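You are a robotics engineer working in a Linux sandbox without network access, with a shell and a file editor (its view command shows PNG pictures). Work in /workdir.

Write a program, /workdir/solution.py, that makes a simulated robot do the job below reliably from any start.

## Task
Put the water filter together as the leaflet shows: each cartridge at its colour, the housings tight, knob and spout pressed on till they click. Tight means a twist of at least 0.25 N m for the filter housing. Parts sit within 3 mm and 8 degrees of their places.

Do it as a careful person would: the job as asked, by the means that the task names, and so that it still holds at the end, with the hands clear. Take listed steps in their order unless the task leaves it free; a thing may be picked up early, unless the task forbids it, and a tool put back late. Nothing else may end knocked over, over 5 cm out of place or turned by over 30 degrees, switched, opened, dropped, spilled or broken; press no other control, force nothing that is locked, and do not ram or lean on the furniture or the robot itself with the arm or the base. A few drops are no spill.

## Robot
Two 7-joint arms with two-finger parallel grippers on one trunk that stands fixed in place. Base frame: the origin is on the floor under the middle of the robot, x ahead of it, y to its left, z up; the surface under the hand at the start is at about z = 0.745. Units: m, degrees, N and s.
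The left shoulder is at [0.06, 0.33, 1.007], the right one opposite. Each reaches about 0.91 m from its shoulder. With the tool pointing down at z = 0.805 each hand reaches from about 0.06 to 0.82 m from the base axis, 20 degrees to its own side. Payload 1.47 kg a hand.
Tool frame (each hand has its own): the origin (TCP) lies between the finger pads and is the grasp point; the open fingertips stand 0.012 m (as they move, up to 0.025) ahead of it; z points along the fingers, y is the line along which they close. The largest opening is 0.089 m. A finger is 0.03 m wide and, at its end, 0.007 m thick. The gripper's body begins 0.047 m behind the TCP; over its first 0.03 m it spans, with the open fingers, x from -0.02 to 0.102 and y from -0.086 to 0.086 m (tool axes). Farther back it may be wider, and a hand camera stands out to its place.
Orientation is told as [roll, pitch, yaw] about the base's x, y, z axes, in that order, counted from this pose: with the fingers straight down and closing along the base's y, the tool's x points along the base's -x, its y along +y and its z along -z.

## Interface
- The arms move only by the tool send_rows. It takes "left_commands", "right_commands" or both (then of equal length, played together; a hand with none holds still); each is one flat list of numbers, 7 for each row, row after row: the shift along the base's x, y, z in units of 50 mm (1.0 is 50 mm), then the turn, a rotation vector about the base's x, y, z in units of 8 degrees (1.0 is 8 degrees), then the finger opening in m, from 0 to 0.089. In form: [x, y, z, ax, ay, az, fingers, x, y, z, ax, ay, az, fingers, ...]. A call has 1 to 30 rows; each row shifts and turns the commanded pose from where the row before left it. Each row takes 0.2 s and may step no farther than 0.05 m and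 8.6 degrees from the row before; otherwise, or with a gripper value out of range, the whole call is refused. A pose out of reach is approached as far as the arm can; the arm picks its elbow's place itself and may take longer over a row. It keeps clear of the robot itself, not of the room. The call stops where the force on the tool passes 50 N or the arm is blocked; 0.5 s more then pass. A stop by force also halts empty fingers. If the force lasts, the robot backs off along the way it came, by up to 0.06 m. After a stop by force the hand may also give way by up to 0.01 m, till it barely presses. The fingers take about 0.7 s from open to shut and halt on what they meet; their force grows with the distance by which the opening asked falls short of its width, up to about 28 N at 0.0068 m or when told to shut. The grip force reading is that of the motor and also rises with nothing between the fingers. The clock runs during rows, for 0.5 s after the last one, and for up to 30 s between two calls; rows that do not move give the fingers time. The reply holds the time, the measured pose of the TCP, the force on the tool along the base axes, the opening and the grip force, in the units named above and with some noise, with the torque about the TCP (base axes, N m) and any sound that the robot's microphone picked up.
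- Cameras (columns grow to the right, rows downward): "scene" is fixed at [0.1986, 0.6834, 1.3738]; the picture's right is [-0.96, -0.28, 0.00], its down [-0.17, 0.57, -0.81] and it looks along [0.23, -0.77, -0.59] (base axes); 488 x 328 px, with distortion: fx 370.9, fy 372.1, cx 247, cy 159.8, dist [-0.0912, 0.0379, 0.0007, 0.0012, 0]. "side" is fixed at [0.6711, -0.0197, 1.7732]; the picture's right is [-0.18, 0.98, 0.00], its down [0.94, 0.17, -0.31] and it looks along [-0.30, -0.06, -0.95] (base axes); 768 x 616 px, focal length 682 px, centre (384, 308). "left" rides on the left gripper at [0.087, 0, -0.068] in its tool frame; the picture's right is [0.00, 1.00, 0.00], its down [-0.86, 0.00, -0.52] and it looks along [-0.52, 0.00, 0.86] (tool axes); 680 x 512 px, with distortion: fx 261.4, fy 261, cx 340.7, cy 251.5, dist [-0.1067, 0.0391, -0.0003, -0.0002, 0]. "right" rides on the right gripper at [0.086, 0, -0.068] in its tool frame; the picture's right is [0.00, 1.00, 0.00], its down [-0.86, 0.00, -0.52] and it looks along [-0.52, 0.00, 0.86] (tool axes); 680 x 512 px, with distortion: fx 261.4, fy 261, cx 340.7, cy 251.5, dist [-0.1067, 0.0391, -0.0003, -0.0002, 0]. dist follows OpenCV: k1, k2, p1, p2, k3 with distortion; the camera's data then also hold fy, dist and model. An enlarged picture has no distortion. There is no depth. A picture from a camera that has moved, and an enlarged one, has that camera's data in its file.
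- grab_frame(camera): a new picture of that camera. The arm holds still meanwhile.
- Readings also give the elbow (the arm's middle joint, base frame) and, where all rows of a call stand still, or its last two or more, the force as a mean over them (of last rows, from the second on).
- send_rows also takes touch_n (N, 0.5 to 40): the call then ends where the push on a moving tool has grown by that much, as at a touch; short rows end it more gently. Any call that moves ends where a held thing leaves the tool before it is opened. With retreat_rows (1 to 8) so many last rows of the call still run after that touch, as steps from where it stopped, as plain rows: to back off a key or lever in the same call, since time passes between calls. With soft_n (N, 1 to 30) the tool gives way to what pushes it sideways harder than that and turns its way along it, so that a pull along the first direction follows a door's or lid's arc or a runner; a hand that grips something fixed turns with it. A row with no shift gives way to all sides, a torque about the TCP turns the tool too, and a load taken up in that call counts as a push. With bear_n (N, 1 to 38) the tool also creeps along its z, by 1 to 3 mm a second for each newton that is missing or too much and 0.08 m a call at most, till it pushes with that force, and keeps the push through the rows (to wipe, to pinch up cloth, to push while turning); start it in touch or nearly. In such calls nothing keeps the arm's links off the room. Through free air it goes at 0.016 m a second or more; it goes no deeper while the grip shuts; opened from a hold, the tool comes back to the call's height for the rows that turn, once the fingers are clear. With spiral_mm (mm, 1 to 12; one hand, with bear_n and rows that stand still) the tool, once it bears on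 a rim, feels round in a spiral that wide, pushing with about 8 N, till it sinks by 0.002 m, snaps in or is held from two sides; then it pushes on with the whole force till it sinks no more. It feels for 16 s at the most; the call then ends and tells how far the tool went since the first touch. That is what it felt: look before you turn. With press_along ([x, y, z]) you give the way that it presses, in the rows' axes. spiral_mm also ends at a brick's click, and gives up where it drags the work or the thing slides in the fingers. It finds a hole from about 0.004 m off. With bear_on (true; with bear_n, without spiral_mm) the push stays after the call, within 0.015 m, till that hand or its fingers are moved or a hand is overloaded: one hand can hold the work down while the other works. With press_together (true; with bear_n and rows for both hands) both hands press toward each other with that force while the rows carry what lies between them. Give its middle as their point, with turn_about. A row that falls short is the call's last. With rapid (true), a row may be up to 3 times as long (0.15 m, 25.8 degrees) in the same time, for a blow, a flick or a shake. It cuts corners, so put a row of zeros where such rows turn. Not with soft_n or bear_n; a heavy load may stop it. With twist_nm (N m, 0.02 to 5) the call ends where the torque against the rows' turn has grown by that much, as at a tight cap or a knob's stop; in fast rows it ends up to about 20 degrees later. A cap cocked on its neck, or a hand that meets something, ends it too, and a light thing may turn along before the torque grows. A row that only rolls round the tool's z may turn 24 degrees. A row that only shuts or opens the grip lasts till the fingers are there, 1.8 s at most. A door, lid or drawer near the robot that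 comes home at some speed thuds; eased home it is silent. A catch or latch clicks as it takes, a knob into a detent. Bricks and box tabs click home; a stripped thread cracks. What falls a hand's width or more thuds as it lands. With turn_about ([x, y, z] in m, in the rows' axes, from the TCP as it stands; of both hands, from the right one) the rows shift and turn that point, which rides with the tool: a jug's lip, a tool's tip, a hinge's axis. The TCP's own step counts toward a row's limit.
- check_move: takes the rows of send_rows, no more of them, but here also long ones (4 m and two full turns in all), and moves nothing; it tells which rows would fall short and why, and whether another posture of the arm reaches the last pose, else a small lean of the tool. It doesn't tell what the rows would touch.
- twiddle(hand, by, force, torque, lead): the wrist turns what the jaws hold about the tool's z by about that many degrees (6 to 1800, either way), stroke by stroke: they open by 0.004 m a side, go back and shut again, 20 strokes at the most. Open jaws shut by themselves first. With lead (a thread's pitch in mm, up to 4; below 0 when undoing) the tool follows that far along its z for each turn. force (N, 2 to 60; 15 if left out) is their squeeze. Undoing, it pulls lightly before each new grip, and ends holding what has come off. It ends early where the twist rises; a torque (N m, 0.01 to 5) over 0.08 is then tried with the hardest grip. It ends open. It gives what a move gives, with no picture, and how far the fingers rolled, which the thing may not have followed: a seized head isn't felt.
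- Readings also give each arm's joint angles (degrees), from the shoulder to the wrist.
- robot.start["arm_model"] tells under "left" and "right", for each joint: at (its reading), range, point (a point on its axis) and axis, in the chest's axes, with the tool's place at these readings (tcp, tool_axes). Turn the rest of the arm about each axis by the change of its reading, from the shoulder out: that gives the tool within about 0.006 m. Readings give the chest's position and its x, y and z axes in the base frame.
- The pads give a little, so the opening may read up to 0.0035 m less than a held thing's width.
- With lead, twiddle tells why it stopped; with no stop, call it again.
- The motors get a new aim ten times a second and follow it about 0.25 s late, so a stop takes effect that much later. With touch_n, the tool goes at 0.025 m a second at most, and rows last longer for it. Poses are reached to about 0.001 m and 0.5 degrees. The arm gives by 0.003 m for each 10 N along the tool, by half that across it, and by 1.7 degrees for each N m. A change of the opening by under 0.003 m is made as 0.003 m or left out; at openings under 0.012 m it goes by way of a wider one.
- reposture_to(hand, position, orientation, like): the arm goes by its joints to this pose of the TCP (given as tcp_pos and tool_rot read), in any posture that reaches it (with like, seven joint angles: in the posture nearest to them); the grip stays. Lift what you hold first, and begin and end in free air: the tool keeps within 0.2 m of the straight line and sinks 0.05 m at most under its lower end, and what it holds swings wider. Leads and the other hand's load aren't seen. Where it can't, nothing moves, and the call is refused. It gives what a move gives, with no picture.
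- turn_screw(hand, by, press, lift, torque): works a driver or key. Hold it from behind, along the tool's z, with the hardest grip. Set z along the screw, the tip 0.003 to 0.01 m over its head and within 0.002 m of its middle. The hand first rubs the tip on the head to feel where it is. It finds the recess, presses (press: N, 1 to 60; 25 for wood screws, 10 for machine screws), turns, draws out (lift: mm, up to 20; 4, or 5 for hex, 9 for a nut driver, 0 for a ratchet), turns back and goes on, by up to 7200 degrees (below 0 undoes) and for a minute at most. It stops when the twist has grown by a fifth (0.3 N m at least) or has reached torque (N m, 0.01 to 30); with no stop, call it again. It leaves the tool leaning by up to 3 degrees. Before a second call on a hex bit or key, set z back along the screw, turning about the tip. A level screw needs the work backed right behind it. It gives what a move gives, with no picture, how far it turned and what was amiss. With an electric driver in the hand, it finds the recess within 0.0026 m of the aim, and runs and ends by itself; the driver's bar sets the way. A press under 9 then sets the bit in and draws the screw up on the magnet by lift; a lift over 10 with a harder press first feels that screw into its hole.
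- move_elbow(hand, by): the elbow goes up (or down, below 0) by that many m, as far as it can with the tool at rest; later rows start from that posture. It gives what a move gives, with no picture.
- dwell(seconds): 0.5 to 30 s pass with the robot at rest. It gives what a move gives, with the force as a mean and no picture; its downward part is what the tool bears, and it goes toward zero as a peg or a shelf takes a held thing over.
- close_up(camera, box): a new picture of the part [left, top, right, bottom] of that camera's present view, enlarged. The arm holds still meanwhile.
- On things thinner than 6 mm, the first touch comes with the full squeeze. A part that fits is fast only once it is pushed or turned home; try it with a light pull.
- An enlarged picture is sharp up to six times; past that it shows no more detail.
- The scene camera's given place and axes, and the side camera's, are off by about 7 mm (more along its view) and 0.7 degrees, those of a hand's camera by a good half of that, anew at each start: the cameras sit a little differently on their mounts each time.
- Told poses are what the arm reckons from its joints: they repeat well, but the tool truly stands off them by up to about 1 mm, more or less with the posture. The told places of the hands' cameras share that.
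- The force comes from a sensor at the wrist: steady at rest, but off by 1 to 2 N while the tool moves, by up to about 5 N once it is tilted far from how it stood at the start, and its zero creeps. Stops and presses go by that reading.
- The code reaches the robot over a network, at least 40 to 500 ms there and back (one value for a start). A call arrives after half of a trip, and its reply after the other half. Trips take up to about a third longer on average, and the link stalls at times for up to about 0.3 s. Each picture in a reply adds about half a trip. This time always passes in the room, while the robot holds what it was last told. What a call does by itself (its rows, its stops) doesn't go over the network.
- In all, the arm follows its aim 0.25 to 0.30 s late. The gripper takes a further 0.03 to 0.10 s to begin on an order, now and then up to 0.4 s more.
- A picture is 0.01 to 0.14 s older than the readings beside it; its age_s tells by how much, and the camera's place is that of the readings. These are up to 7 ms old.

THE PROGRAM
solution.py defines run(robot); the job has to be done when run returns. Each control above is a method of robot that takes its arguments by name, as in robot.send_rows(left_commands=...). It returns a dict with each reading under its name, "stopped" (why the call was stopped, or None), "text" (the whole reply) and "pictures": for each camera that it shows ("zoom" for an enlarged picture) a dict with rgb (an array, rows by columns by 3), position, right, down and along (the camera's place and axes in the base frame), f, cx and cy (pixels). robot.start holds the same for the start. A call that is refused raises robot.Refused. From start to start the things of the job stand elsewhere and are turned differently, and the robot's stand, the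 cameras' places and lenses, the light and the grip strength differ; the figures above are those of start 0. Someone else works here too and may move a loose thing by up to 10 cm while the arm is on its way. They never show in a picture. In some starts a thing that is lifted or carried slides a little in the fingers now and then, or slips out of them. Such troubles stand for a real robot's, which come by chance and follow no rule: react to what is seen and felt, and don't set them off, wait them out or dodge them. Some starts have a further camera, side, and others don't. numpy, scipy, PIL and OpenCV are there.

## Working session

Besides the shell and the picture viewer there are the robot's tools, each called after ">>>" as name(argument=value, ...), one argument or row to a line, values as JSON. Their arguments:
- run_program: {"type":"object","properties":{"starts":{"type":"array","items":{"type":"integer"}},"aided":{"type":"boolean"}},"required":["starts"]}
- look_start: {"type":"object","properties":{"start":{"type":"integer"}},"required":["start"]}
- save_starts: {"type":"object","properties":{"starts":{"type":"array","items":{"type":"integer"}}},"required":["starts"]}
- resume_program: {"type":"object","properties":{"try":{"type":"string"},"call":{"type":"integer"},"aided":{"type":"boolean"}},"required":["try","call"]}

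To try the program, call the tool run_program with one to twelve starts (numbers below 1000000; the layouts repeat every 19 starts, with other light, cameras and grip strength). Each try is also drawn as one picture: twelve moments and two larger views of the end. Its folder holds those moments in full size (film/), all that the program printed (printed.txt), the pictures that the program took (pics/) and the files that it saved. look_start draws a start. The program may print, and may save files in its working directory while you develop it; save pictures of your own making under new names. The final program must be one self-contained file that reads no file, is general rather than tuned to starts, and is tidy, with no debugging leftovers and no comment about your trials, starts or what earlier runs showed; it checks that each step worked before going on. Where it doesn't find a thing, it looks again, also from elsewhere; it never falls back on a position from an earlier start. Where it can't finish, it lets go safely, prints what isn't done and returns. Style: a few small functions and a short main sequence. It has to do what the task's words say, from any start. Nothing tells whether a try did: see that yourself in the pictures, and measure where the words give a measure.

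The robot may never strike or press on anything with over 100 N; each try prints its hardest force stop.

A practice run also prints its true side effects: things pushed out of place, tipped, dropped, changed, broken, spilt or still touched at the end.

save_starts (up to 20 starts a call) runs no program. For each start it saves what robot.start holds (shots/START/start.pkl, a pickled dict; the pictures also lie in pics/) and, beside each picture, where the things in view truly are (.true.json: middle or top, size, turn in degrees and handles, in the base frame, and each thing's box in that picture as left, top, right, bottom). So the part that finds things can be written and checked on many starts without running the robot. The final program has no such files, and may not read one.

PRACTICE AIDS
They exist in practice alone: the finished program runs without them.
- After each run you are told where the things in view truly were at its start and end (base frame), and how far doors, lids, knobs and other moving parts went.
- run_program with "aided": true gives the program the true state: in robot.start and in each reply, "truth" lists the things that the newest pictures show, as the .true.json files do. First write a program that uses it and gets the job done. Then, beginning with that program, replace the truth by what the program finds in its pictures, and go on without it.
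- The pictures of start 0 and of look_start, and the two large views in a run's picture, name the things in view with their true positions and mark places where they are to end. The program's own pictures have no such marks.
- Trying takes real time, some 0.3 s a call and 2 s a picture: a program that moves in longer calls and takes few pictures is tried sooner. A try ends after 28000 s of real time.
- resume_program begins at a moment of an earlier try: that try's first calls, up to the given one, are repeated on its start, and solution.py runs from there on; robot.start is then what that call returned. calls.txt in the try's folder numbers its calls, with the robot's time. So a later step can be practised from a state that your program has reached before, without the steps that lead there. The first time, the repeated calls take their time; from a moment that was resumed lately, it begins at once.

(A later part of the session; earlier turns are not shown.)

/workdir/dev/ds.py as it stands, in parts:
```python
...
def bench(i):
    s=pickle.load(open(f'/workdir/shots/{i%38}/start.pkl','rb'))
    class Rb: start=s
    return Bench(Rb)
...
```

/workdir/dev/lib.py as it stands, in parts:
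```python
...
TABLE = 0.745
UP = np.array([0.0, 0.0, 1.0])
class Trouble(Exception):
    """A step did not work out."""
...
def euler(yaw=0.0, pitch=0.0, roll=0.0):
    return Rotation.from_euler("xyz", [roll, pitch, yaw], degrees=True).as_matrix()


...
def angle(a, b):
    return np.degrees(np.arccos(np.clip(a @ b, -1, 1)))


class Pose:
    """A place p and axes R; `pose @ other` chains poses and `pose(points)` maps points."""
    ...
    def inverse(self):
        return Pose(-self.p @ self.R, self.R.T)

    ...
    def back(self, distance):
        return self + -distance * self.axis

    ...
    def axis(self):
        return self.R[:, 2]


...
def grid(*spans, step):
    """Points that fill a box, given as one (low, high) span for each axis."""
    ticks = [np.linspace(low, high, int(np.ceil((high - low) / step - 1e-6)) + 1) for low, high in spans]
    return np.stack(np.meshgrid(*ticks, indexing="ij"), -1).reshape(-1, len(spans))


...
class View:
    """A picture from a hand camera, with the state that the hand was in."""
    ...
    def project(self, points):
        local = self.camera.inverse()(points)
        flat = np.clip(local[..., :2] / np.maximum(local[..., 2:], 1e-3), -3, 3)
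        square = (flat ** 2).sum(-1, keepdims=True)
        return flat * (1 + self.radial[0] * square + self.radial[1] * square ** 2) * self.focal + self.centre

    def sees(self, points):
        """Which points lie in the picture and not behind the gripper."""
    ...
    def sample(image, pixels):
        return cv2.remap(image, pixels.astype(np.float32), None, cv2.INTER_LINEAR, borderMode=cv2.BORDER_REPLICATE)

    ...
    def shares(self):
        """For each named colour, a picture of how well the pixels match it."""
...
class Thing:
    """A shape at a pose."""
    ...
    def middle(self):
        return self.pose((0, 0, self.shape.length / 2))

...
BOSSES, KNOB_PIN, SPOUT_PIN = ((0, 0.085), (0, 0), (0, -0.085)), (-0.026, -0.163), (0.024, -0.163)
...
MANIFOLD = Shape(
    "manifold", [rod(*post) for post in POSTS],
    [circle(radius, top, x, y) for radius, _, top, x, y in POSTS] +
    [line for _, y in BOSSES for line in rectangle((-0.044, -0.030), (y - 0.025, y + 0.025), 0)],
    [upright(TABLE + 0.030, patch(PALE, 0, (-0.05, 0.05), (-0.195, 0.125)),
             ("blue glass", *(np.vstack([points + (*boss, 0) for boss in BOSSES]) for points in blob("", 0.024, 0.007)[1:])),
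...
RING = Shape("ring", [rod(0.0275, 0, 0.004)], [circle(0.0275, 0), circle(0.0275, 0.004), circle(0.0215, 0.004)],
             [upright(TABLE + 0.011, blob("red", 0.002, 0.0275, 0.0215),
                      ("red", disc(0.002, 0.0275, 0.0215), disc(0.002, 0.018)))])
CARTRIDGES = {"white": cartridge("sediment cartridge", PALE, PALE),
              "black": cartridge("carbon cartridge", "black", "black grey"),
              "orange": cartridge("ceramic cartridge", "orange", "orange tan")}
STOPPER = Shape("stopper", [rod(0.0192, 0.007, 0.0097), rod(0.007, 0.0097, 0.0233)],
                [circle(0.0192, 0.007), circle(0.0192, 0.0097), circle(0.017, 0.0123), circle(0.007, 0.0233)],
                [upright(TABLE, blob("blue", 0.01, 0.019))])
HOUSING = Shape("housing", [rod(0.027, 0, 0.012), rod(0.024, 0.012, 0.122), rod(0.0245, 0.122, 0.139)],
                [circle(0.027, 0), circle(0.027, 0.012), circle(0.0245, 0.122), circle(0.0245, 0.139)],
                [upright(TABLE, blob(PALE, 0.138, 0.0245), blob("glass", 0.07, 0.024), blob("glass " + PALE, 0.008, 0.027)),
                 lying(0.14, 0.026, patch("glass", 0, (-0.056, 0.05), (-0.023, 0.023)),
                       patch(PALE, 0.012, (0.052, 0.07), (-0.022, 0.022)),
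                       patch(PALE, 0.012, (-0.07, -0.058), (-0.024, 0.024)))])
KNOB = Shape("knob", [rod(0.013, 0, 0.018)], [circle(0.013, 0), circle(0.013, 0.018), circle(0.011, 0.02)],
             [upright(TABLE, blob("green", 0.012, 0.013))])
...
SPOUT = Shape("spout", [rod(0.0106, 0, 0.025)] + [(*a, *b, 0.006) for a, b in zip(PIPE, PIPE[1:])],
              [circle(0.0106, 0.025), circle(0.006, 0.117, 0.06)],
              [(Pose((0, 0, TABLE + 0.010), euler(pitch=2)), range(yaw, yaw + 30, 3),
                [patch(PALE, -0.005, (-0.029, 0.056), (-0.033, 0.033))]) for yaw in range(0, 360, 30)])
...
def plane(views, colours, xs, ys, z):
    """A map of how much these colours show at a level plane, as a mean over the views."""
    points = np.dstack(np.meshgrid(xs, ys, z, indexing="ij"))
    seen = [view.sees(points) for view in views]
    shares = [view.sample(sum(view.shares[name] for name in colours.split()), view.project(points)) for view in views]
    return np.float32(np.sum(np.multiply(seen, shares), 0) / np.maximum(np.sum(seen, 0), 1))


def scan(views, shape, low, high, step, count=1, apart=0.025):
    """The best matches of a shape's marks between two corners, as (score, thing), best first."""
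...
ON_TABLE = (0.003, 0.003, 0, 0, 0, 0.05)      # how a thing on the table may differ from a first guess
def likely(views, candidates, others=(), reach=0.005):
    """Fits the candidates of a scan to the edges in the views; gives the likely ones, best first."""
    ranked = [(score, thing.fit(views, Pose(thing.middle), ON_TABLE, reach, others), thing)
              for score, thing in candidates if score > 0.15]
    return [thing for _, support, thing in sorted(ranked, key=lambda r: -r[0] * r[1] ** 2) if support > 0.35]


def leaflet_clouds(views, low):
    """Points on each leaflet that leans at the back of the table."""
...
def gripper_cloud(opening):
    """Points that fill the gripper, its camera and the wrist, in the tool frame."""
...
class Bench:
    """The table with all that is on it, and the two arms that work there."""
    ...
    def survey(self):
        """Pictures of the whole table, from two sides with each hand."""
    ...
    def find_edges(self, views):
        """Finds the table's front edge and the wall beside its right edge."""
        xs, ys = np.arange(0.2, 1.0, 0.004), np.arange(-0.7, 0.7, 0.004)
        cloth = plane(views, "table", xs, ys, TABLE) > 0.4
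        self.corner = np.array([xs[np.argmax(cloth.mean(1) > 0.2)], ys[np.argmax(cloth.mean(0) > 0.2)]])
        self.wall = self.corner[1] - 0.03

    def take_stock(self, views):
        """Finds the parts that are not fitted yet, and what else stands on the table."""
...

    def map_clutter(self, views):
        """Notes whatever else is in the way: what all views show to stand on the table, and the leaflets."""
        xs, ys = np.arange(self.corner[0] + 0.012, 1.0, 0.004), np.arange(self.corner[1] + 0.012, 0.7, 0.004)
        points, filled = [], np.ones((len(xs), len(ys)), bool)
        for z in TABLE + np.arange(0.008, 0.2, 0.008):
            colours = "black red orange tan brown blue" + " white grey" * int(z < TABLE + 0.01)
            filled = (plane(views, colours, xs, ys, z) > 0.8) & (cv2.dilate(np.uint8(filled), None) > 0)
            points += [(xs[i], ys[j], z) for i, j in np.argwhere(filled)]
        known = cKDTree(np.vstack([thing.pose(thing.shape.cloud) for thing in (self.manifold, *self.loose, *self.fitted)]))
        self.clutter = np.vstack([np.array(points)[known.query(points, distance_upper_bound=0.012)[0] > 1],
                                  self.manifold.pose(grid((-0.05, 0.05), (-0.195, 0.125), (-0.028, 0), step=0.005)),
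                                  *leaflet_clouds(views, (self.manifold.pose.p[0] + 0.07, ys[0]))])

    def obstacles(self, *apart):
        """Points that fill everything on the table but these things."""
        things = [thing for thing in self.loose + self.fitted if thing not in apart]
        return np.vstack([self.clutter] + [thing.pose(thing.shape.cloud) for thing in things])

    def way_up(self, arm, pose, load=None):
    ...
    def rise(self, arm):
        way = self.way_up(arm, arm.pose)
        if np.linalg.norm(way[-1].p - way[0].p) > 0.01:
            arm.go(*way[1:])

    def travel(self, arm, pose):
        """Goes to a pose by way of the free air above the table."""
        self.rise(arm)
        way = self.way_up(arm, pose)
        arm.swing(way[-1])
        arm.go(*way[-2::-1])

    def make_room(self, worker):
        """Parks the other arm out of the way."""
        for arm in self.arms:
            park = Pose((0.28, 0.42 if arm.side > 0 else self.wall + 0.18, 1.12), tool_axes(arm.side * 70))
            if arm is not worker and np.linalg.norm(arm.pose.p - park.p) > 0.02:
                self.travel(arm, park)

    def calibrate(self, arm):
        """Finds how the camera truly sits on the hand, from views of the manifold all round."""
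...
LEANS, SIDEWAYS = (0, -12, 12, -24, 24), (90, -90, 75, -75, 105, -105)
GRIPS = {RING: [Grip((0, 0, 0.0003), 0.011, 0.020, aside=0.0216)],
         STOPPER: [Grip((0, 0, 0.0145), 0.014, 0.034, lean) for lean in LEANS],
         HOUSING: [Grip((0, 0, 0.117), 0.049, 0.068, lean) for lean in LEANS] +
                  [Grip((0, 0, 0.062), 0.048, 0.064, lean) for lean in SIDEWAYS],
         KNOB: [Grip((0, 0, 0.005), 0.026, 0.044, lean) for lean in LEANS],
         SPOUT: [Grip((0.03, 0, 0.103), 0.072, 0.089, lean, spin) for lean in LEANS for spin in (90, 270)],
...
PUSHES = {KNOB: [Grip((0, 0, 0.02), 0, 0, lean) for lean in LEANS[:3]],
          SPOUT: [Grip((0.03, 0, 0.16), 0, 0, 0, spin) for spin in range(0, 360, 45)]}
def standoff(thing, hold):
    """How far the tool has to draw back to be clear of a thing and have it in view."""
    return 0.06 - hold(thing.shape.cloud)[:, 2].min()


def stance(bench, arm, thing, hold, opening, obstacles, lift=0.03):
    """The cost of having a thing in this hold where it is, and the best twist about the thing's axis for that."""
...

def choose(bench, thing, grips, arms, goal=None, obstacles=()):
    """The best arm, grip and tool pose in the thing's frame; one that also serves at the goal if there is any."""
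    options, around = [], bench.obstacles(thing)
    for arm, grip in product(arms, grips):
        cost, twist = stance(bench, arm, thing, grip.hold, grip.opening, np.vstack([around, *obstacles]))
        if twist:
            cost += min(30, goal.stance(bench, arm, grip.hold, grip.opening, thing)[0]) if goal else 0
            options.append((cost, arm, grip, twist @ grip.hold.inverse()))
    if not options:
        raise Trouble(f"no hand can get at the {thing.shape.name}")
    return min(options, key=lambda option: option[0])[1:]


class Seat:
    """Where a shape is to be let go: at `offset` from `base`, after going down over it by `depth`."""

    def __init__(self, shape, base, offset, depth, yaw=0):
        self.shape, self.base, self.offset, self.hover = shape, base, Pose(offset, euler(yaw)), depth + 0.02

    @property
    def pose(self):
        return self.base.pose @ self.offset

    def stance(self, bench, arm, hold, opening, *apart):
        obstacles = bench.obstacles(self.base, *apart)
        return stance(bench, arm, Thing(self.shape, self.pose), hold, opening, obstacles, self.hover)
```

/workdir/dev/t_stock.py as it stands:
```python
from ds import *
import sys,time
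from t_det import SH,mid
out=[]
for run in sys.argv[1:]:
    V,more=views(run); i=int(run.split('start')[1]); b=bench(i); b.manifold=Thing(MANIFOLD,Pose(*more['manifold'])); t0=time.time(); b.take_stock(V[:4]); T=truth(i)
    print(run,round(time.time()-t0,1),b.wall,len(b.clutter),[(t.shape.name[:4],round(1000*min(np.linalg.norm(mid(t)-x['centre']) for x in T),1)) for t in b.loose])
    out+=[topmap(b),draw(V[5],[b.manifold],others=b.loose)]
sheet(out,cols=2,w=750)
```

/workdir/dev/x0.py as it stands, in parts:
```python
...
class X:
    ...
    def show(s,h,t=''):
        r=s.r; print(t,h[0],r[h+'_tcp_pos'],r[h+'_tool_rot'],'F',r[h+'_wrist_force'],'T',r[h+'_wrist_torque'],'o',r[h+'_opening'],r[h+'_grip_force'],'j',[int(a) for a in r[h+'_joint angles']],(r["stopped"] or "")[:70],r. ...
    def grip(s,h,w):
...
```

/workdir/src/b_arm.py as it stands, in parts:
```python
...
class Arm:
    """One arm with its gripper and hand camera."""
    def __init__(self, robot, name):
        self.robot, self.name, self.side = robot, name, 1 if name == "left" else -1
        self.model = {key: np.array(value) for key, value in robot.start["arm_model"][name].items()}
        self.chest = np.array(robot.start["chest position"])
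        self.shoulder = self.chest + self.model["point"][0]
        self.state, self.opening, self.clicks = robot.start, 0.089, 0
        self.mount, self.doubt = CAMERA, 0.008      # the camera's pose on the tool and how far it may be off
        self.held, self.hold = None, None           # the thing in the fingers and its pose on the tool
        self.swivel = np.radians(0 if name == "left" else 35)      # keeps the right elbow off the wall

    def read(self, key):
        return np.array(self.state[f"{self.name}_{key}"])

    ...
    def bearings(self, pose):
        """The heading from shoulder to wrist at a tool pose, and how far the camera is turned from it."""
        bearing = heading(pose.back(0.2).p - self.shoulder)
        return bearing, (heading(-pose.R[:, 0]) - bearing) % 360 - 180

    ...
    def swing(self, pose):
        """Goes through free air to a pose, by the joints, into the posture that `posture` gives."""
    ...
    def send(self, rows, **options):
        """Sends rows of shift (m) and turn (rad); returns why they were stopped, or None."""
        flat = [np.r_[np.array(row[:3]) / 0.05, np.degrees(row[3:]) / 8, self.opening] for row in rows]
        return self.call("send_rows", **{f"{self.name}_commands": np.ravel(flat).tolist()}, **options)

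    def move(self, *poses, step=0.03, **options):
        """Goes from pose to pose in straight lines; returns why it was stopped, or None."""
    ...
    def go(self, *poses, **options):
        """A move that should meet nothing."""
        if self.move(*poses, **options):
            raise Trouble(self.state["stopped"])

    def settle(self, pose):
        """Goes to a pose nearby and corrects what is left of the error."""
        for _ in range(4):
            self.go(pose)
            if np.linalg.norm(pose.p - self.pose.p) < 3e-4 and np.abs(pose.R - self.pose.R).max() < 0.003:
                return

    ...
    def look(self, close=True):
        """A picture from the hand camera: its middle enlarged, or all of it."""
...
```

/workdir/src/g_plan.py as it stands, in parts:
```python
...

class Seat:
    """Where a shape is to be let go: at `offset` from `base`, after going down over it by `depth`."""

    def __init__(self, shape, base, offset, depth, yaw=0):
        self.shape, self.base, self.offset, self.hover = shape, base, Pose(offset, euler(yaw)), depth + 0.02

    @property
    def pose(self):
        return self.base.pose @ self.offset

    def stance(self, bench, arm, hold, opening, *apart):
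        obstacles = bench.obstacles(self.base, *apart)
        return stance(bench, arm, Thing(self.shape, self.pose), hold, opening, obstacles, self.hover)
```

```bash
cd /workdir && python - <<'E'
s=open('src/g_plan.py').read()
old=s[s.index("def choose"):s.index("class Seat")]
new='''def choose(bench, things, grips, arms, seat=None, more=()):
    """The best thing, arm, grip and tool pose in the thing's frame; if it can be, one that also serves at the seat."""
    options = []
    for thing in things:
        obstacles = np.vstack([bench.obstacles(thing), *more])
        for arm, grip in product(arms, grips):
            cost, twist = stance(bench, arm, thing, grip.hold, grip.opening, obstacles)
            if twist and cost < min([option[0] for option in options] + [np.inf]):
                cost += min(20, seat.stance(bench, arm, grip, grip.hold, thing)[0]) if seat else 0
                options.append((cost, thing, arm, grip, twist @ grip.hold.inverse()))
    if not options:
        raise Trouble("no hand can get at it")
    return min(options, key=lambda option: option[0])[1:]


'''
s=s.replace(old,new)
s=s.replace('''    def stance(self, bench, arm, hold, opening, *apart):
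        obstacles = bench.obstacles(self.base, *apart)
        return stance(bench, arm, Thing(self.shape, self.pose), hold, opening, obstacles, self.hover)
''','''    def stance(self, bench, arm, grip, hold, *apart):
        obstacles = bench.obstacles(self.base, *apart)
        return stance(bench, arm, Thing(self.shape, self.pose), hold, grip.opening, obstacles, self.hover)
''')
open('src/g_plan.py','w').write(s)
s=open('src/b_arm.py').read()
s=s.replace("self.held, self.hold = None, None           # the thing in the fingers and its pose on the tool",
"self.held = self.hold = self.style = None   # the thing in the fingers, its pose on the tool and the grip used")
open('src/b_arm.py','w').write(s)
s=open('src/f_bench.py').read()
s=s.replace('''    def obstacles(self, *apart):
        """Points that fill everything on the table but these things."""
        things = [thing for thing in self.loose + self.fitted if thing not in apart]
        return np.vstack([self.clutter] + [thing.pose(thing.shape.cloud) for thing in things])
''','''    def others(self, *apart):
        return [thing for thing in (self.manifold, *self.loose, *self.fitted) if thing not in apart]

    def obstacles(self, *apart):
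        """Points that fill everything on the table but these things."""
        return np.vstack([self.clutter] + [thing.pose(thing.shape.cloud) for thing in self.others(*apart)])
''')
s=s.replace("for thing in (self.manifold, *self.loose, *self.fitted)]))","for thing in self.others()]))")
open('src/f_bench.py','w').write(s)
E
cat > src/h_work.py <<'E'
# ---------------------------------------------------------------- handling

IN_HAND = (0.002, 0.001, 0.002, 0.01, 0.04, 0.02)      # how a held thing may differ from a first guess
LEVEL = (0.002, 0.002, 0, 0, 0, 0.002)                 # the same for a thing whose height is known


def approach(bench, arm, thing, grasp, opening):
    """Brings the hand to where it has a thing in view and can go straight in to the grasp."""
    bench.make_room(arm)
    arm.grip(opening)
    bench.travel(arm, (thing.pose @ grasp).back(standoff(thing, grasp.inverse())))


def find_again(bench, arm, thing):
    """Looks closely for a thing on the table; tells whether it lies about as expected."""
    views, before = [arm.look()], thing.pose
    found = likely(views, scan(views, thing.shape, before.p - 0.08 * (thing.pose.axis[2] < 0.5) - 0.02,
                               before.p + 0.08 * (thing.pose.axis[2] < 0.5) + 0.02, 0.002), bench.others(thing))
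    if not found:
        raise Trouble("it is not where it was")
    thing.pose = found[0].pose
    return np.linalg.norm(thing.pose.p - before.p) < 0.01 and np.abs(thing.pose.R - before.R).max() < 0.2


def close_in(arm, thing, grasp):
    """Goes straight in to a grasp, feeling for anything in the way."""
    pose = thing.pose @ grasp
    arm.settle(pose.back(standoff(thing, grasp.inverse()) - 0.02))
    if not arm.move(pose.back(0.005), touch_n=5):
        arm.move(pose, step=0.002, touch_n=5)
    if np.linalg.norm(pose.p - arm.pose.p) > 0.003:
        raise Trouble("the fingers met something on the way in")


def seize(arm, thing, grip, grasp):
    close_in(arm, thing, grasp)
    if abs(arm.grip(0) - grip.width) > 0.004:
        arm.grip(grip.opening)
        raise Trouble("the fingers did not close on it")
    arm.held, arm.hold, arm.style = thing, arm.pose.inverse() @ thing.pose, grip


def let_go(arm):
    """Opens the fingers and draws back; gives the thing that was held."""
    thing, arm.held = arm.held, None
    thing.pose = arm.pose @ arm.hold
    arm.grip(min(arm.style.opening, arm.style.width * 1.45))
    arm.go(arm.pose.back(standoff(thing, arm.hold)), step=0.015)
    return thing


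def take(bench, seat):
    """Picks up a part for a seat; gives the arm that holds it."""
    things = [thing for thing in bench.loose if thing.shape is seat.shape]
    if not things:
        raise Trouble("it is not in sight")
    for _ in range(3):
        thing, arm, grip, grasp = choose(bench, things, GRIPS[seat.shape], bench.arms, seat)
        approach(bench, arm, thing, grasp, grip.opening)
        if find_again(bench, arm, thing):
            seize(arm, thing, grip, grasp)
            bench.loose.remove(thing)
            bench.rise(arm)
            return arm
    raise Trouble("it does not show clearly")


def hand_over(bench, giver, seat):
    """Holds out a part that was lying, for the other hand to take it by its top; gives that arm."""
    taker, thing = bench.arms[giver is bench.arms[0]], giver.held
    meetings = []
    for yaw in (90, 70, 110):
        thing.pose = Pose((0.42, 0, 1.04), euler(taker.side * yaw, 45)) @ Pose((0, 0, -thing.shape.length / 2))
        cost, twist = stance(bench, giver, thing, giver.hold, 0.089, bench.obstacles())
        meetings.append((cost + abs(yaw - 90) / 20, thing.pose @ (twist or Pose())))
    thing.pose = min(meetings, key=lambda meeting: meeting[0])[1]
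    offer = thing.pose @ giver.hold.inverse()
    _, _, grip, grasp = choose(bench, [thing], GRIPS[thing.shape][:len(LEANS)], [taker], seat, [offer(gripper_cloud(0.07))])
    bench.travel(giver, offer)
    taker.grip(grip.opening)
    taker.swing((thing.pose @ grasp).back(0.2))
    taker.go((thing.pose @ grasp).back(standoff(thing, grip.hold)))
    if thing.fit([taker.look()], Pose(offer.p), (0.004,) * 3 + (0.04,) * 3, 0.006) < 0.3:
        raise Trouble("it does not sit in the fingers as it should")
    seize(taker, thing, grip, grasp)
    let_go(giver)
    return taker


def line_up(bench, arm, seat, twist):
    """Hovers over a seat and lines the held part up with it by sight; gives the tool's pose at the seat."""
    part = arm.held
    for _ in range(4):
        view, part.pose = arm.look(), arm.pose @ arm.hold
        if part.fit([view], arm.pose, IN_HAND) < 0.4:
            raise Trouble("it does not sit in the fingers as it should")
        if seat.base.fit([view], Pose(seat.pose.p), LEVEL, others=bench.others(seat.base) + [part]) < 0.3:
            raise Trouble(f"the {seat.base.shape.name} does not show clearly")
        arm.hold = arm.pose.inverse() @ part.pose
        goal = seat.pose @ twist @ arm.hold.inverse()
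        arm.settle(goal + seat.hover * UP)
        if np.linalg.norm(arm.pose.p - view.tool.p) < 0.0015:
            break
    return goal


def lower(arm, goal):
    """Lowers the held part into its seat, feeling for the way in if it lands on a rim."""
    for _ in range(3):
        arm.move(arm.pose + (goal.p[2] - 0.003 - arm.pose.p[2]) * UP, step=0.002, touch_n=4)
        if arm.pose.p[2] < goal.p[2] + 0.003:
            return
        arm.send([np.zeros(6)] * 2, bear_n=10, spiral_mm=4, press_along=[0, 0, -1])
    raise Trouble("it does not go into its seat")


def check_seated(bench, arm, part, pose):
    """Makes sure by sight that a part has come to rest at this pose."""
    part.pose = pose
    support = part.fit([arm.look()], pose, ON_TABLE, others=bench.others(part))
    if support < 0.35 or np.linalg.norm(part.pose.p - pose.p) > 0.003:
        raise Trouble("it does not sit in its place")


def put(bench, arm, seat):
    """Brings the held part to its seat and lets go of it there."""
    bench.make_room(arm)
    _, twist = seat.stance(bench, arm, arm.style, arm.hold)
    if not twist:
        raise Trouble("this hand does not reach its place")
    bench.travel(arm, seat.pose @ twist @ arm.hold.inverse() + seat.hover * UP)
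    goal = line_up(bench, arm, seat, twist)
    if seat.shape is RING:
        arm.move(goal + 0.0235 * UP, step=0.002, touch_n=3)      # as low as the finger gets beside the spigot
    else:
        lower(arm, goal)
    part = let_go(arm)
    check_seated(bench, arm, part, seat.pose)
    bench.fitted.append(part)
    return part


def screw(bench, housing):
    """Screws a housing that stands on its boss down till it is tight."""
    _, arm, grip, grasp = choose(bench, [housing], GRIPS[HOUSING][:1], bench.arms)
    approach(bench, arm, housing, grasp, grip.opening)
    check_seated(bench, arm, housing, housing.pose)
    close_in(arm, housing, grasp)
    for _ in range(3):
        if "torque" in str(arm.call("twiddle", hand=arm.name, by=1440, force=25, torque=0.4, lead=3)):
            break
    else:
        raise Trouble("it does not get tight")
    arm.grip(grip.opening)
    arm.go(arm.pose.back(standoff(housing, grip.hold)))
    check_seated(bench, arm, housing, housing.pose + -0.0088 * UP)


def press(bench, part):
    """Pushes a part home with the shut fingertips, harder and harder, till it clicks."""
    _, arm, grip, grasp = choose(bench, [part], PUSHES[part.shape], bench.arms)
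    approach(bench, arm, part, grasp, 0)
    check_seated(bench, arm, part, part.pose)
    pose, clicks, tare = part.pose @ grasp, arm.clicks, arm.read("wrist_force")
    arm.go(pose + 0.01 * UP)
    arm.move(pose + -0.004 * UP, step=0.001, touch_n=3)
    while arm.clicks == clicks and (arm.read("wrist_force") - tare)[2] < 44 and arm.pose.p[2] > pose.p[2] - 0.006:
        push = arm.read("wrist_force") - tare
        if arm.send([np.r_[push[:2] * 5e-5, -0.0006, 0, 0, 0]] * 2):
            break
    arm.go(pose.back(standoff(part, grip.hold)))
    if arm.clicks == clicks:
        raise Trouble("it does not click")
    check_seated(bench, arm, part, part.pose)


E
cat > dev/t_main.py <<'E'
def read_labels(views, manifold):
    labels = [manifold.pose(grid((-0.040, -0.034), (y - 0.018, y + 0.018), (0, 0), step=0.003)) for _, y in BOSSES]
    def match(colour, points):
        return sum((view.sample(view.shares[colour], view.project(points)[None]) * view.sees(points)).sum() for view in views)
    return max(permutations(CARTRIDGES), key=lambda order: sum(map(match, order, labels)))

def install(bench, seat):
    arm = take(bench, seat)
    if arm.hold.axis[2] > -0.7:
        arm = hand_over(bench, arm, seat)
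    clicks = arm.clicks
    part = put(bench, arm, seat)
    if seat.shape is HOUSING: screw(bench, part)
    if seat.shape in PUSHES and arm.clicks == clicks: press(bench, part)
    return part

def seats(bench, colours):
    m = bench.manifold
    for boss in BOSSES: yield Seat(RING, m, (*boss, 0), 0.032)
    for boss, colour in zip(BOSSES, colours): yield Seat(CARTRIDGES[colour], m, (*boss, 0.012), 0.018)
    for c in [t for t in bench.fitted if t.shape in CARTRIDGES.values()]: yield Seat(STOPPER, c, (0, 0, 0.0885), 0.007)
    for boss in BOSSES: yield Seat(HOUSING, m, (*boss, 0.0128), 0.113)
    yield Seat(KNOB, m, (*KNOB_PIN, 0), 0.012)
    yield Seat(SPOUT, m, (*SPOUT_PIN, 0), 0.016, -90)

def run(robot):
    b = B[0] = Bench(robot)
    try:
        V = b.survey(); b.find_edges(V); b.manifold = scan(V, MANIFOLD, b.corner, (.75, .3), .003)[0][1]
        for a in b.arms: b.calibrate(a)
        b.take_stock(V); colours = read_labels(V, b.manifold); note(colours, [(t.shape.name[:3], t.middle[:2].round(3).tolist()) for t in b.loose])
        for seat in seats(b, colours):
            try: install(b, seat)
            except Trouble as e:
                print('TROUBLE', seat.shape.name, e, now()); import traceback; note(traceback.format_exc()); return
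        print('done', now())
    finally: dump()
E
cat > dev/hooks.py <<'E'
# ---- development hooks
import pickle, time
LOG=[]; NOTES=[]; B=[None]; CALLS=[0]
def now(): return max(a.state['time_s'] for a in B[0].arms)
def note(*a): NOTES.append(f'{now():.0f} c{CALLS[0]} '+' '.join(str(x) for x in a))
_vinit=View.__init__
def vinit(self,arm,picture):
    _vinit(self,arm,picture); self.index=len(LOG); CALLS[0]+=1
    LOG.append(dict({k:v for k,v in picture.items() if k!='rgb'},jpg=cv2.imencode('.png',picture['rgb'])[1],arm=arm.name,p=arm.pose.p,R=arm.pose.R,opening=self.opening,mount=(arm.mount.p,arm.mount.R),t=arm.state['time_s'],fits=[]))
View.__init__=vinit
_fit=Thing.fit
def fit(self,views,*a,**k):
    p0=self.pose; s=_fit(self,views,*a,**k)
    if len(views)==1:
        LOG[views[0].index]['fits'].append((self.shape.name,(p0.p,p0.R),(self.pose.p,self.pose.R),s))
        import sys; who=sys._getframe(1).f_code.co_name
        if who not in('<listcomp>','likely'): note('  fit',who,f'v{views[0].index}',self.shape.name[:9],f'{s:.2f}','d',((self.pose.p-p0.p)*1000).round(1),'r',Rotation.from_matrix(self.pose.R@p0.R.T).as_rotvec(degrees=True).round(1),'at',self.pose.p.round(4))
    return s
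Thing.fit=fit
_call=Arm.call
def call(self,control,**k):
    CALLS[0]+=1; t=self.state['time_s']; s=_call(self,control,**k)
    opt={a:b for a,b in k.items() if a in('touch_n','bear_n','spiral_mm','by')}
    if s or opt or self.state.get('heard') or np.abs(self.read('wrist_force')).max()>6: note('  ',self.name[0],control,opt,self.pose.p.round(4),'F',self.read('wrist_force'),'o',self.read('opening'),str(s or '')[:110],self.state.get('heard') or '')
    return s
Arm.call=call
def trace(name):
    f=globals()[name]
    def g(*a,**k):
        t0=time.process_time(); r=f(*a,**k); x=''
        if name=='choose': x=f'{r[0].shape.name} {r[0].middle.round(3)} {r[1].name} tilt {angle((r[0].pose@r[3]).axis,-UP):.0f} roll {r[1].bearings(r[0].pose@r[3])[1]:.0f} cpu {time.process_time()-t0:.1f}'
        if name=='find_again': x=f'{r} v{len(LOG)-1} {a[2].pose.p.round(4)} '+' '.join(f'{f[3]:.2f}' for f in LOG[-1]['fits'])
        if name=='seize': x=f'{a[0].read("opening")} {a[0].hold.p.round(4)}'
        if name=='lower': x=f'{((a[0].pose.p-a[1].p)*1000).round(1)}'
        note(name,x); return r
    globals()[name]=g
for n in('choose','find_again','seize','lower','hand_over','put','screw','press'): trace(n)
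def dump(**more):
    b=B[0]; more.update(mounts={a.name:(a.mount.p,a.mount.R) for a in b.arms},manifold=b.manifold and (b.manifold.pose.p,b.manifold.pose.R))
    pickle.dump(LOG,open('log.pkl','wb')); pickle.dump(more,open('more.pkl','wb')); open('notes.txt','w').write('\n'.join(NOTES)+'\n')
E
cat src/*.py > dev/lib.py; cat dev/lib.py dev/hooks.py dev/t_main.py > solution.py; python -c "import solution"; cd dev; python t_stock.py 012_start0 012_start11 2>&1 | cut -c1-300; python - <<'E'
from ds import *
exec(open('t_main.py').read())
for r in ('012_start0','012_start11'):
    V,more=views(r); print(read_labels(V[:4],Thing(MANIFOLD,Pose(*more['manifold']))))
E
```

```text
012_start0 9.2 -0.5219999999999998 52060 [('ring', np.float64(0.8)), ('ring', np.float64(0.6)), ('ring', np.float64(0.2)), ('stop', np.float64(1.0)), ('stop', np.float64(4.2)), ('stop', np.float64(3.2)), ('hous', np.float64(1.9)), ('hous', np.float64(1.5)), ('hous', np.float64(1.6)), ('knob', np.flo
012_start11 8.3 -0.5219999999999998 43933 [('ring', np.float64(2.5)), ('ring', np.float64(1.6)), ('ring', np.float64(1.7)), ('stop', np.float64(2.4)), ('stop', np.float64(2.9)), ('stop', np.float64(3.0)), ('hous', np.float64(1.7)), ('hous', np.float64(2.5)), ('hous', np.float64(4.2)), ('knob', np.fl
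('white', 'black', 'orange')
('white', 'black', 'orange')
```

View /workdir/view/m1.png

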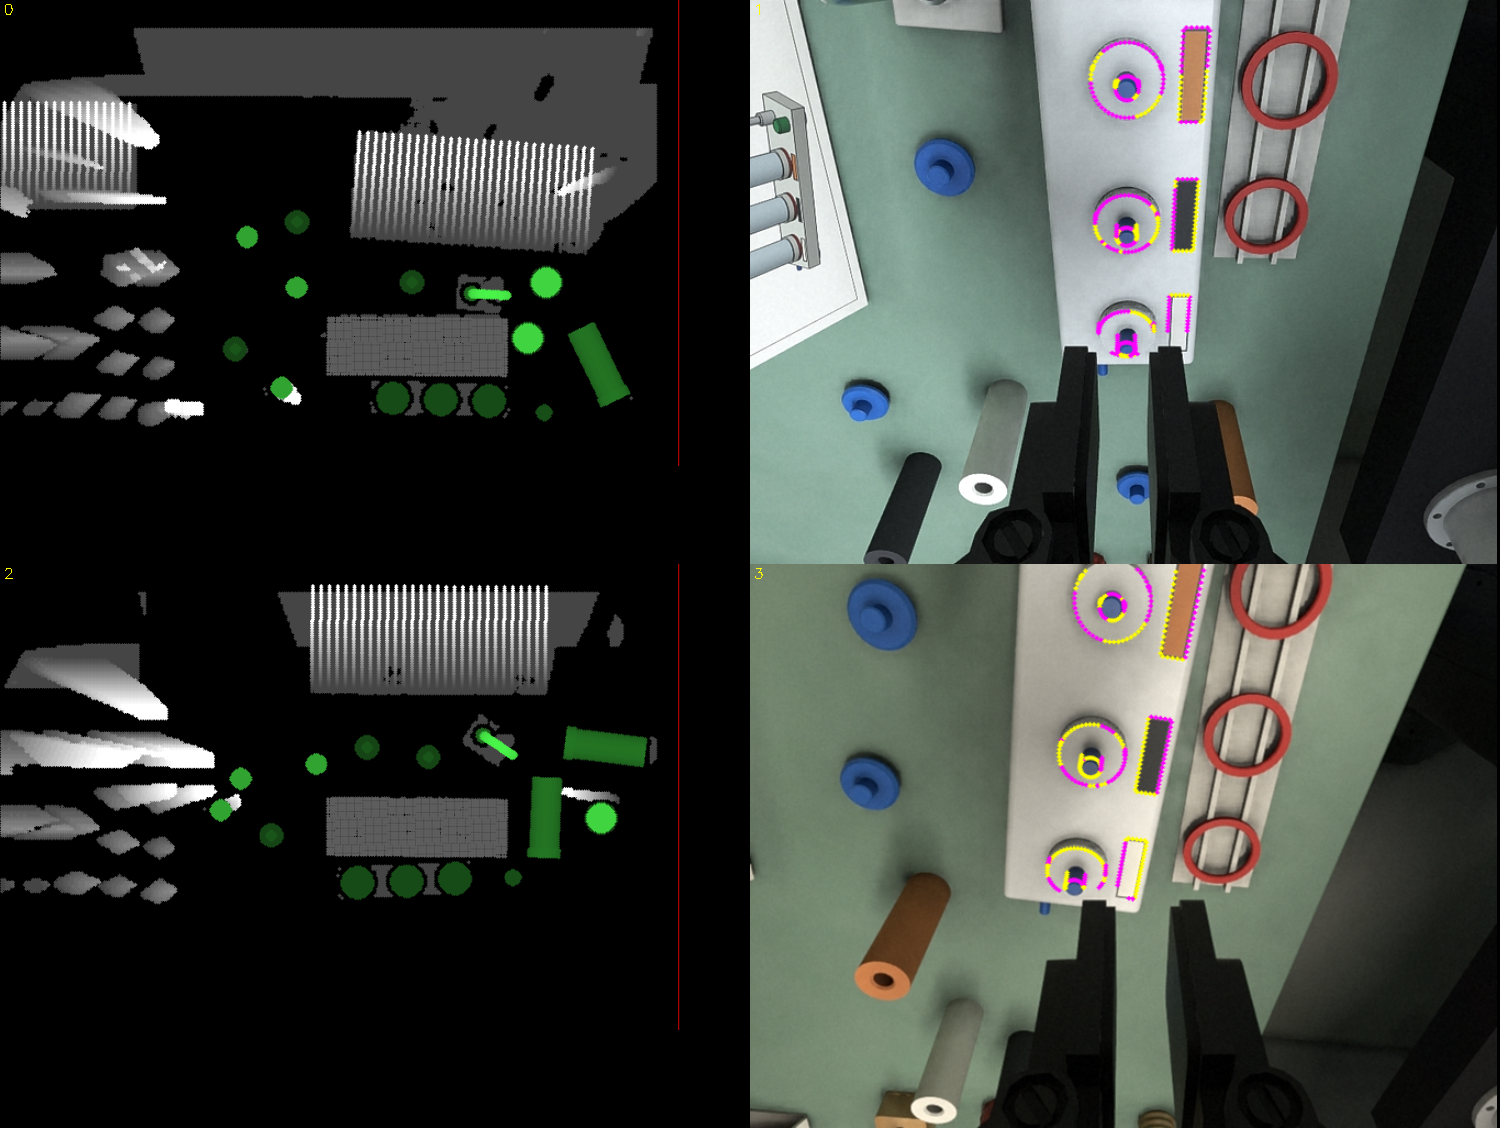

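```bash
cd /workdir && python - <<'E'
s=open('src/f_bench.py').read()
old=s[s.index("    def map_clutter"):s.index("    def others")]
new='''    def map_clutter(self, views):
        """Notes whatever else is in the way: what all views show to stand on the table, and the leaflets."""
        xs, ys = np.arange(self.corner[0] + 0.012, 1.0, 0.004), np.arange(self.corner[1] + 0.012, 0.7, 0.004)
        known = cKDTree(np.vstack([thing.pose(thing.shape.cloud) for thing in self.others()]))
        clouds, filled = [], np.ones((len(xs), len(ys)), bool)
        for z in TABLE + np.arange(0.008, 0.2, 0.008):
            colours = "black red orange tan brown blue" + " white grey" * int(z < TABLE + 0.01)
            filled = (plane(views, colours, xs, ys, z) > 0.8) & (cv2.dilate(np.uint8(filled), None) > 0)
            points = np.dstack(np.meshgrid(xs, ys, z, indexing="ij"))
            filled[filled] = known.query(points[filled], distance_upper_bound=0.012)[0] > 1
            clouds.append(points[filled])
        self.clutter = np.vstack([*clouds, self.manifold.pose(grid((-0.05, 0.05), (-0.195, 0.125), (-0.028, 0), step=0.005)),
                                  *leaflet_clouds(views, (self.manifold.pose.p[0] + 0.07, ys[0]))])

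'''
open('src/f_bench.py','w').write(s.replace(old,new))
E
cat > mk.sh <<'E'
cd /workdir; cat src/*.py > dev/lib.py; cat dev/lib.py dev/hooks.py dev/${1:-t_main}.py > solution.py; python -c "import solution"
E
sh mk.sh
```

```text
(no output)
```

>>> run_program(
  starts=[0,11,5],
)

```text
start 0: the program ran to its end; ended at 121 s after 64 calls; force stops 0; side effects: wf seal0 is still touched; picture: runs/013_start0/film.png
truly, at the start (base frame, m): seal ring middle [0.332, -0.007, 0.758], turned -2.0 degrees; sediment cartridge middle [0.528, 0.166, 0.792], turned 140.0 degrees; cartridge stopper middle [0.542, -0.041, 0.757], turned 111.0 degrees; seal ring middle [0.33, -0.094, 0.758], turned -2.0 degrees; carbon cartridge middle [0.619, 0.256, 0.792], turned 172.0 degrees; cartridge stopper middle [0.647, 0.167, 0.757], turned 6.0 degrees; seal ring middle [0.327, -0.181, 0.758], turned -2.0 degrees; ceramic cartridge middle [0.348, 0.191, 0.792], turned 145.0 degrees; cartridge stopper middle [0.417, 0.276, 0.757], turned 171.0 degrees; filter housing middle [0.542, -0.284, 0.815], turned 3.0 degrees; filter housing middle [0.441, -0.25, 0.815], turned 0.0 degrees; filter housing middle [0.395, -0.377, 0.771], turned 115.0 degrees; swan spout middle [0.52, -0.178, 0.835], turned -94.0 degrees; tap knob middle [0.307, -0.28, 0.755], turned -72.0 degrees; seal rest middle [0.33, -0.094, 0.75], turned -92.0 degrees; spout stand middle [0.521, -0.163, 0.759], turned -94.0 degrees
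truly, at the end (base frame, m): seal ring middle [0.332, -0.007, 1.033], turned -1.0 degrees; sediment cartridge middle [0.528, 0.166, 0.792], turned 140.0 degrees; cartridge stopper middle [0.542, -0.041, 0.757], turned 111.0 degrees; seal ring middle [0.33, -0.094, 0.758], turned -2.0 degrees; carbon cartridge middle [0.619, 0.256, 0.792], turned 172.0 degrees; cartridge stopper middle [0.647, 0.167, 0.757], turned 6.0 degrees; seal ring middle [0.327, -0.181, 0.758], turned -2.0 degrees; ceramic cartridge middle [0.348, 0.191, 0.792], turned 145.0 degrees; cartridge stopper middle [0.417, 0.276, 0.757], turned 171.0 degrees; filter housing middle [0.542, -0.284, 0.815], turned 3.0 degrees; filter housing middle [0.441, -0.25, 0.815], turned 0.0 degrees; filter housing middle [0.395, -0.377, 0.771], turned 115.0 degrees; swan spout middle [0.52, -0.178, 0.835], turned -94.0 degrees; tap knob middle [0.307, -0.28, 0.755], turned -72.0 degrees; seal rest middle [0.33, -0.094, 0.75], turned -92.0 degrees; ribbed roller middle [0.305, 0.41, 0.765], turned -90.0 degrees
TROUBLE ring this hand does not reach its place 121.3

start 11: the program ran to its end; ended at 115 s after 63 calls; force stops 0; side effects: wf seal0 is still touched; picture: runs/013_start11/film.png
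truly, at the start (base frame, m): seal ring middle [0.474, 0.055, 0.758], turned 3.0 degrees; sediment cartridge middle [0.659, 0.269, 0.792], turned 165.0 degrees; cartridge stopper middle [0.72, 0.042, 0.757], turned -178.0 degrees; seal ring middle [0.479, -0.031, 0.758], turned 3.0 degrees; carbon cartridge middle [0.602, 0.304, 0.792], turned 103.0 degrees; cartridge stopper middle [0.558, 0.212, 0.757], turned 75.0 degrees; seal ring middle [0.485, -0.118, 0.758], turned 3.0 degrees; ceramic cartridge middle [0.687, 0.133, 0.792], turned -121.0 degrees; cartridge stopper middle [0.703, -0.069, 0.757], turned 83.0 degrees; filter housing middle [0.721, -0.389, 0.771], turned -7.0 degrees; filter housing middle [0.592, -0.387, 0.815], turned -24.0 degrees; filter housing middle [0.595, -0.281, 0.771], turned 87.0 degrees; swan spout middle [0.726, -0.191, 0.835], turned -123.0 degrees; tap knob middle [0.488, -0.223, 0.755], turned -72.0 degrees; seal rest middle [0.479, -0.031, 0.75], turned -87.0 degrees; ribbed roller middle [0.455, 0.41, 0.765], turned -90.0 degrees
truly, at the end (base frame, m): seal ring middle [0.475, 0.055, 1.033], turned 4.0 degrees; sediment cartridge middle [0.659, 0.269, 0.792], turned 165.0 degrees; cartridge stopper middle [0.72, 0.042, 0.757], turned -178.0 degrees; seal ring middle [0.48, -0.032, 0.758], turned 3.0 degrees; carbon cartridge middle [0.602, 0.304, 0.792], turned 103.0 degrees; cartridge stopper middle [0.558, 0.212, 0.757], turned 75.0 degrees; seal ring middle [0.485, -0.119, 0.758], turned 3.0 degrees; ceramic cartridge middle [0.687, 0.133, 0.792], turned -121.0 degrees; cartridge stopper middle [0.703, -0.069, 0.757], turned 83.0 degrees; filter housing middle [0.721, -0.389, 0.771], turned -7.0 degrees; filter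 housing middle [0.592, -0.387, 0.815], turned -24.0 degrees; filter housing middle [0.595, -0.281, 0.771], turned 87.0 degrees; swan spout middle [0.726, -0.191, 0.835], turned -123.0 degrees; tap knob middle [0.488, -0.223, 0.755], turned -72.0 degrees; seal rest middle [0.48, -0.032, 0.75], turned -87.0 degrees; ribbed roller middle [0.455, 0.41, 0.765], turned -90.0 degrees
TROUBLE ring this hand does not reach its place 115.3

start 5: the program ran to its end; ended at 126 s after 65 calls; force stops 0; side effects: wf seal0 is still touched; picture: runs/013_start5/film.png
truly, at the start (base frame, m): seal ring middle [0.341, 0.051, 0.758], turned 19.0 degrees; sediment cartridge middle [0.602, 0.136, 0.792], turned 79.0 degrees; cartridge stopper middle [0.608, 0.239, 0.757], turned 65.0 degrees; seal ring middle [0.369, -0.031, 0.758], turned 19.0 degrees; carbon cartridge middle [0.54, 0.163, 0.792], turned -7.0 degrees; cartridge stopper middle [0.394, 0.214, 0.757], turned 147.0 degrees; seal ring middle [0.398, -0.113, 0.758], turned 19.0 degrees; ceramic cartridge middle [0.616, -0.028, 0.792], turned 103.0 degrees; cartridge stopper middle [0.339, 0.14, 0.757], turned -175.0 degrees; filter housing middle [0.597, -0.331, 0.771], turned 75.0 degrees; filter housing middle [0.424, -0.428, 0.771], turned 75.0 degrees; filter housing middle [0.48, -0.305, 0.815], turned 0.0 degrees; swan spout middle [0.63, -0.185, 0.835], turned -96.0 degrees; tap knob middle [0.391, -0.286, 0.755], turned -24.0 degrees; seal rest middle [0.369, -0.031, 0.75], turned -71.0 degrees; spout stand middle [0.632, -0.17, 0.759], turned -96.0 degrees
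truly, at the end (base frame, m): seal ring middle [0.34, 0.052, 1.034], turned 18.0 degrees; sediment cartridge middle [0.602, 0.136, 0.792], turned 79.0 degrees; cartridge stopper middle [0.608, 0.239, 0.757], turned 65.0 degrees; seal ring middle [0.37, -0.03, 0.758], turned 19.0 degrees; carbon cartridge middle [0.54, 0.163, 0.792], turned -7.0 degrees; cartridge stopper middle [0.394, 0.214, 0.757], turned 147.0 degrees; seal ring middle [0.398, -0.112, 0.758], turned 19.0 degrees; ceramic cartridge middle [0.616, -0.028, 0.792], turned 103.0 degrees; cartridge stopper middle [0.339, 0.14, 0.757], turned -175.0 degrees; filter housing middle [0.597, -0.331, 0.771], turned 75.0 degrees; filter housing middle [0.424, -0.428, 0.771], turned 75.0 degrees; filter housing middle [0.48, -0.305, 0.815], turned 0.0 degrees; swan spout middle [0.63, -0.185, 0.835], turned -96.0 degrees; tap knob middle [0.391, -0.286, 0.755], turned -24.0 degrees; seal rest middle [0.37, -0.03, 0.75], turned -71.0 degrees; ribbed roller middle [0.355, 0.36, 0.765], turned -90.0 degrees
TROUBLE ring this hand does not reach its place 125.6
```

```bash
cd /workdir && python - <<'E'
s=open('src/g_plan.py').read()
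old=s[s.index("class Seat"):]
new='''class Seat:
    """Where a shape is let go: at `offset` from `base`, after going down over it by `depth`; it then sinks by `drop`."""

    def __init__(self, shape, base, offset, depth, drop=0.0, yaw=0):
        self.shape, self.base, self.offset = shape, base, Pose(offset, euler(yaw))
        self.hover, self.drop = depth + 0.02, drop

    @property
    def pose(self):
        return self.base.pose @ self.offset

    def stance(self, bench, arm, grip, hold, *apart):
        obstacles = bench.obstacles(self.base, *apart)
        return stance(bench, arm, Thing(self.shape, self.pose), hold, grip.opening, obstacles, self.hover)


'''
open('src/g_plan.py','w').write(s.replace(old,new))
s=open('src/h_work.py').read()
s=s.replace("arm.move(goal + 0.0235 * UP, step=0.002, touch_n=3)      # as low as the finger gets beside the spigot","arm.move(goal, step=0.002, touch_n=3)")
s=s.replace("    if seat.shape is RING:\n","    if seat.drop:\n")
s=s.replace("check_seated(bench, arm, part, seat.pose)","check_seated(bench, arm, part, seat.pose + -seat.drop * UP)")
open('src/h_work.py','w').write(s)
s=open('dev/t_main.py').read()
s=s.replace("(*boss, 0), 0.032)","(*boss, 0.0232), 0.008, 0.0232)").replace("0.016, -90","0.016, yaw=-90")
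open('dev/t_main.py','w').write(s)
E
sh mk.sh; cut -c1-200 runs/013_start0/notes.txt; grep -h "fit calib" runs/013_start11/notes.txt | cut -c1-150
```

```text
36 c21   fit calibrate v4 manifold 0.86 d [ 2.3 -0.3 -3.2] r [-0.1  0.1  0.1] at [ 0.4303 -0.0153  0.7718]
43 c25   fit calibrate v5 manifold 0.97 d [ 0.4  0.9 -3.2] r [-0.1  0.1  0.1] at [ 0.4244 -0.0101  0.7718]
49 c29   fit calibrate v6 manifold 0.90 d [-0.3 -0.1 -2.9] r [-0.2 -0.2  0.1] at [ 0.4197 -0.0151  0.7721]
56 c33   fit calibrate v7 manifold 0.94 d [-1.6 -3.7 -3.9] r [-0.1  0.  -1.7] at [ 0.4264 -0.0207  0.7711]
70 c39   fit calibrate v8 manifold 0.86 d [-0.8 -0.7  7.1] r [-0.3  0.1 -0.4] at [ 0.4221 -0.0139  0.7821]
76 c43   fit calibrate v9 manifold 0.94 d [1.5 2.2 7.7] r [ 0.2  0.1 -0.5] at [ 0.4284 -0.013   0.7827]
83 c47   fit calibrate v10 manifold 0.81 d [-0.8 -0.5  6.9] r [ 0.3 -0.  -0.4] at [ 0.4282 -0.0177  0.7819]
90 c51   fit calibrate v11 manifold 0.82 d [0.4 0.3 6.8] r [ 0.  -0.1 -0.5] at [ 0.4233 -0.0188  0.7818]
92 c52 ('white', 'black', 'orange') [('rin', [0.327, -0.181]), ('rin', [0.33, -0.094]), ('rin', [0.332, -0.008]), ('sto', [0.418, 0.276]), ('sto', [0.542, -0.041]), ('sto', [0.647, 0.165]), ('hou', [0
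92 c52 choose ring [ 0.332 -0.008  0.758] right tilt 0 roll -3 cpu 2.9
110 c56 find_again True v12 [ 0.3323 -0.0075  0.756 ] 0.95
116 c61    r send_rows {'touch_n': 5} [0.3157 0.0056 0.7857] F [ 0.2 -0.2  0.1] o 0.02  
117 c62    r send_rows {'touch_n': 5} [0.3155 0.0065 0.7811] F [0.  0.  0.4] o 0.02  
118 c63 seize 0.0111 [0.0002 0.0218 0.0252]
121 c64 Traceback (most recent call last):
  File "solution.py", line 1007, in run
    try: install(b, seat)
         ~~~~~~~^^^^^^^^^
  File "solution.py", line 986, in install
    part = put(bench, arm, seat)
  File "solution.py", line 964, in g
    t0=time.process_time(); r=f(*a,**k); x=''
                              ~^^^^^^^^
  File "solution.py", line 888, in put
    raise Trouble("this hand does not reach its place")
<run_path>.Trouble: this hand does not reach its place

33 c20   fit calibrate v4 manifold 0.83 d [ 0.6 -0.8  0.7] r [-0.1  0.2  0.1] at [ 0.5736 -0.0118  0.7757]
39 c24   fit calibrate v5 manifold 0.95 d [0.1 0.2 0.6] r [ 0.  -0.1  0.2] at [ 0.5731 -0.0168  0.7756]
46 c28   fit calibrate v6 manifold 0.87 d [-0.   0.9  0.7] r [-0.  -0.2  0.1] at [ 0.577  -0.0181  0.7757]
52 c32   fit calibrate v7 manifold 0.87 d [ 1.8 -1.7  0.5] r [-0.   0.1  0.2] at [ 0.5788 -0.0127  0.7755]
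66 c38   fit calibrate v8 manifold 0.90 d [ 0.3  0.3 -1.5] r [ 0.  -0.1  0.4] at [ 0.5717 -0.0146  0.7735]
73 c42   fit calibrate v9 manifold 0.95 d [ 2.8  0.8 -1.1] r [-0.  -0.1 -1.7] at [ 0.5761 -0.0121  0.7739]
79 c46   fit calibrate v10 manifold 0.90 d [-0.7  0.6 -1.2] r [-0.2 -0.   0.4] at [ 0.5787 -0.0163  0.7738]
86 c50   fit calibrate v11 manifold 0.93 d [ 3.3  2.9 -1.7] r [ 0.   0.1 -1.6] at [ 0.5727 -0.018   0.7733]
```

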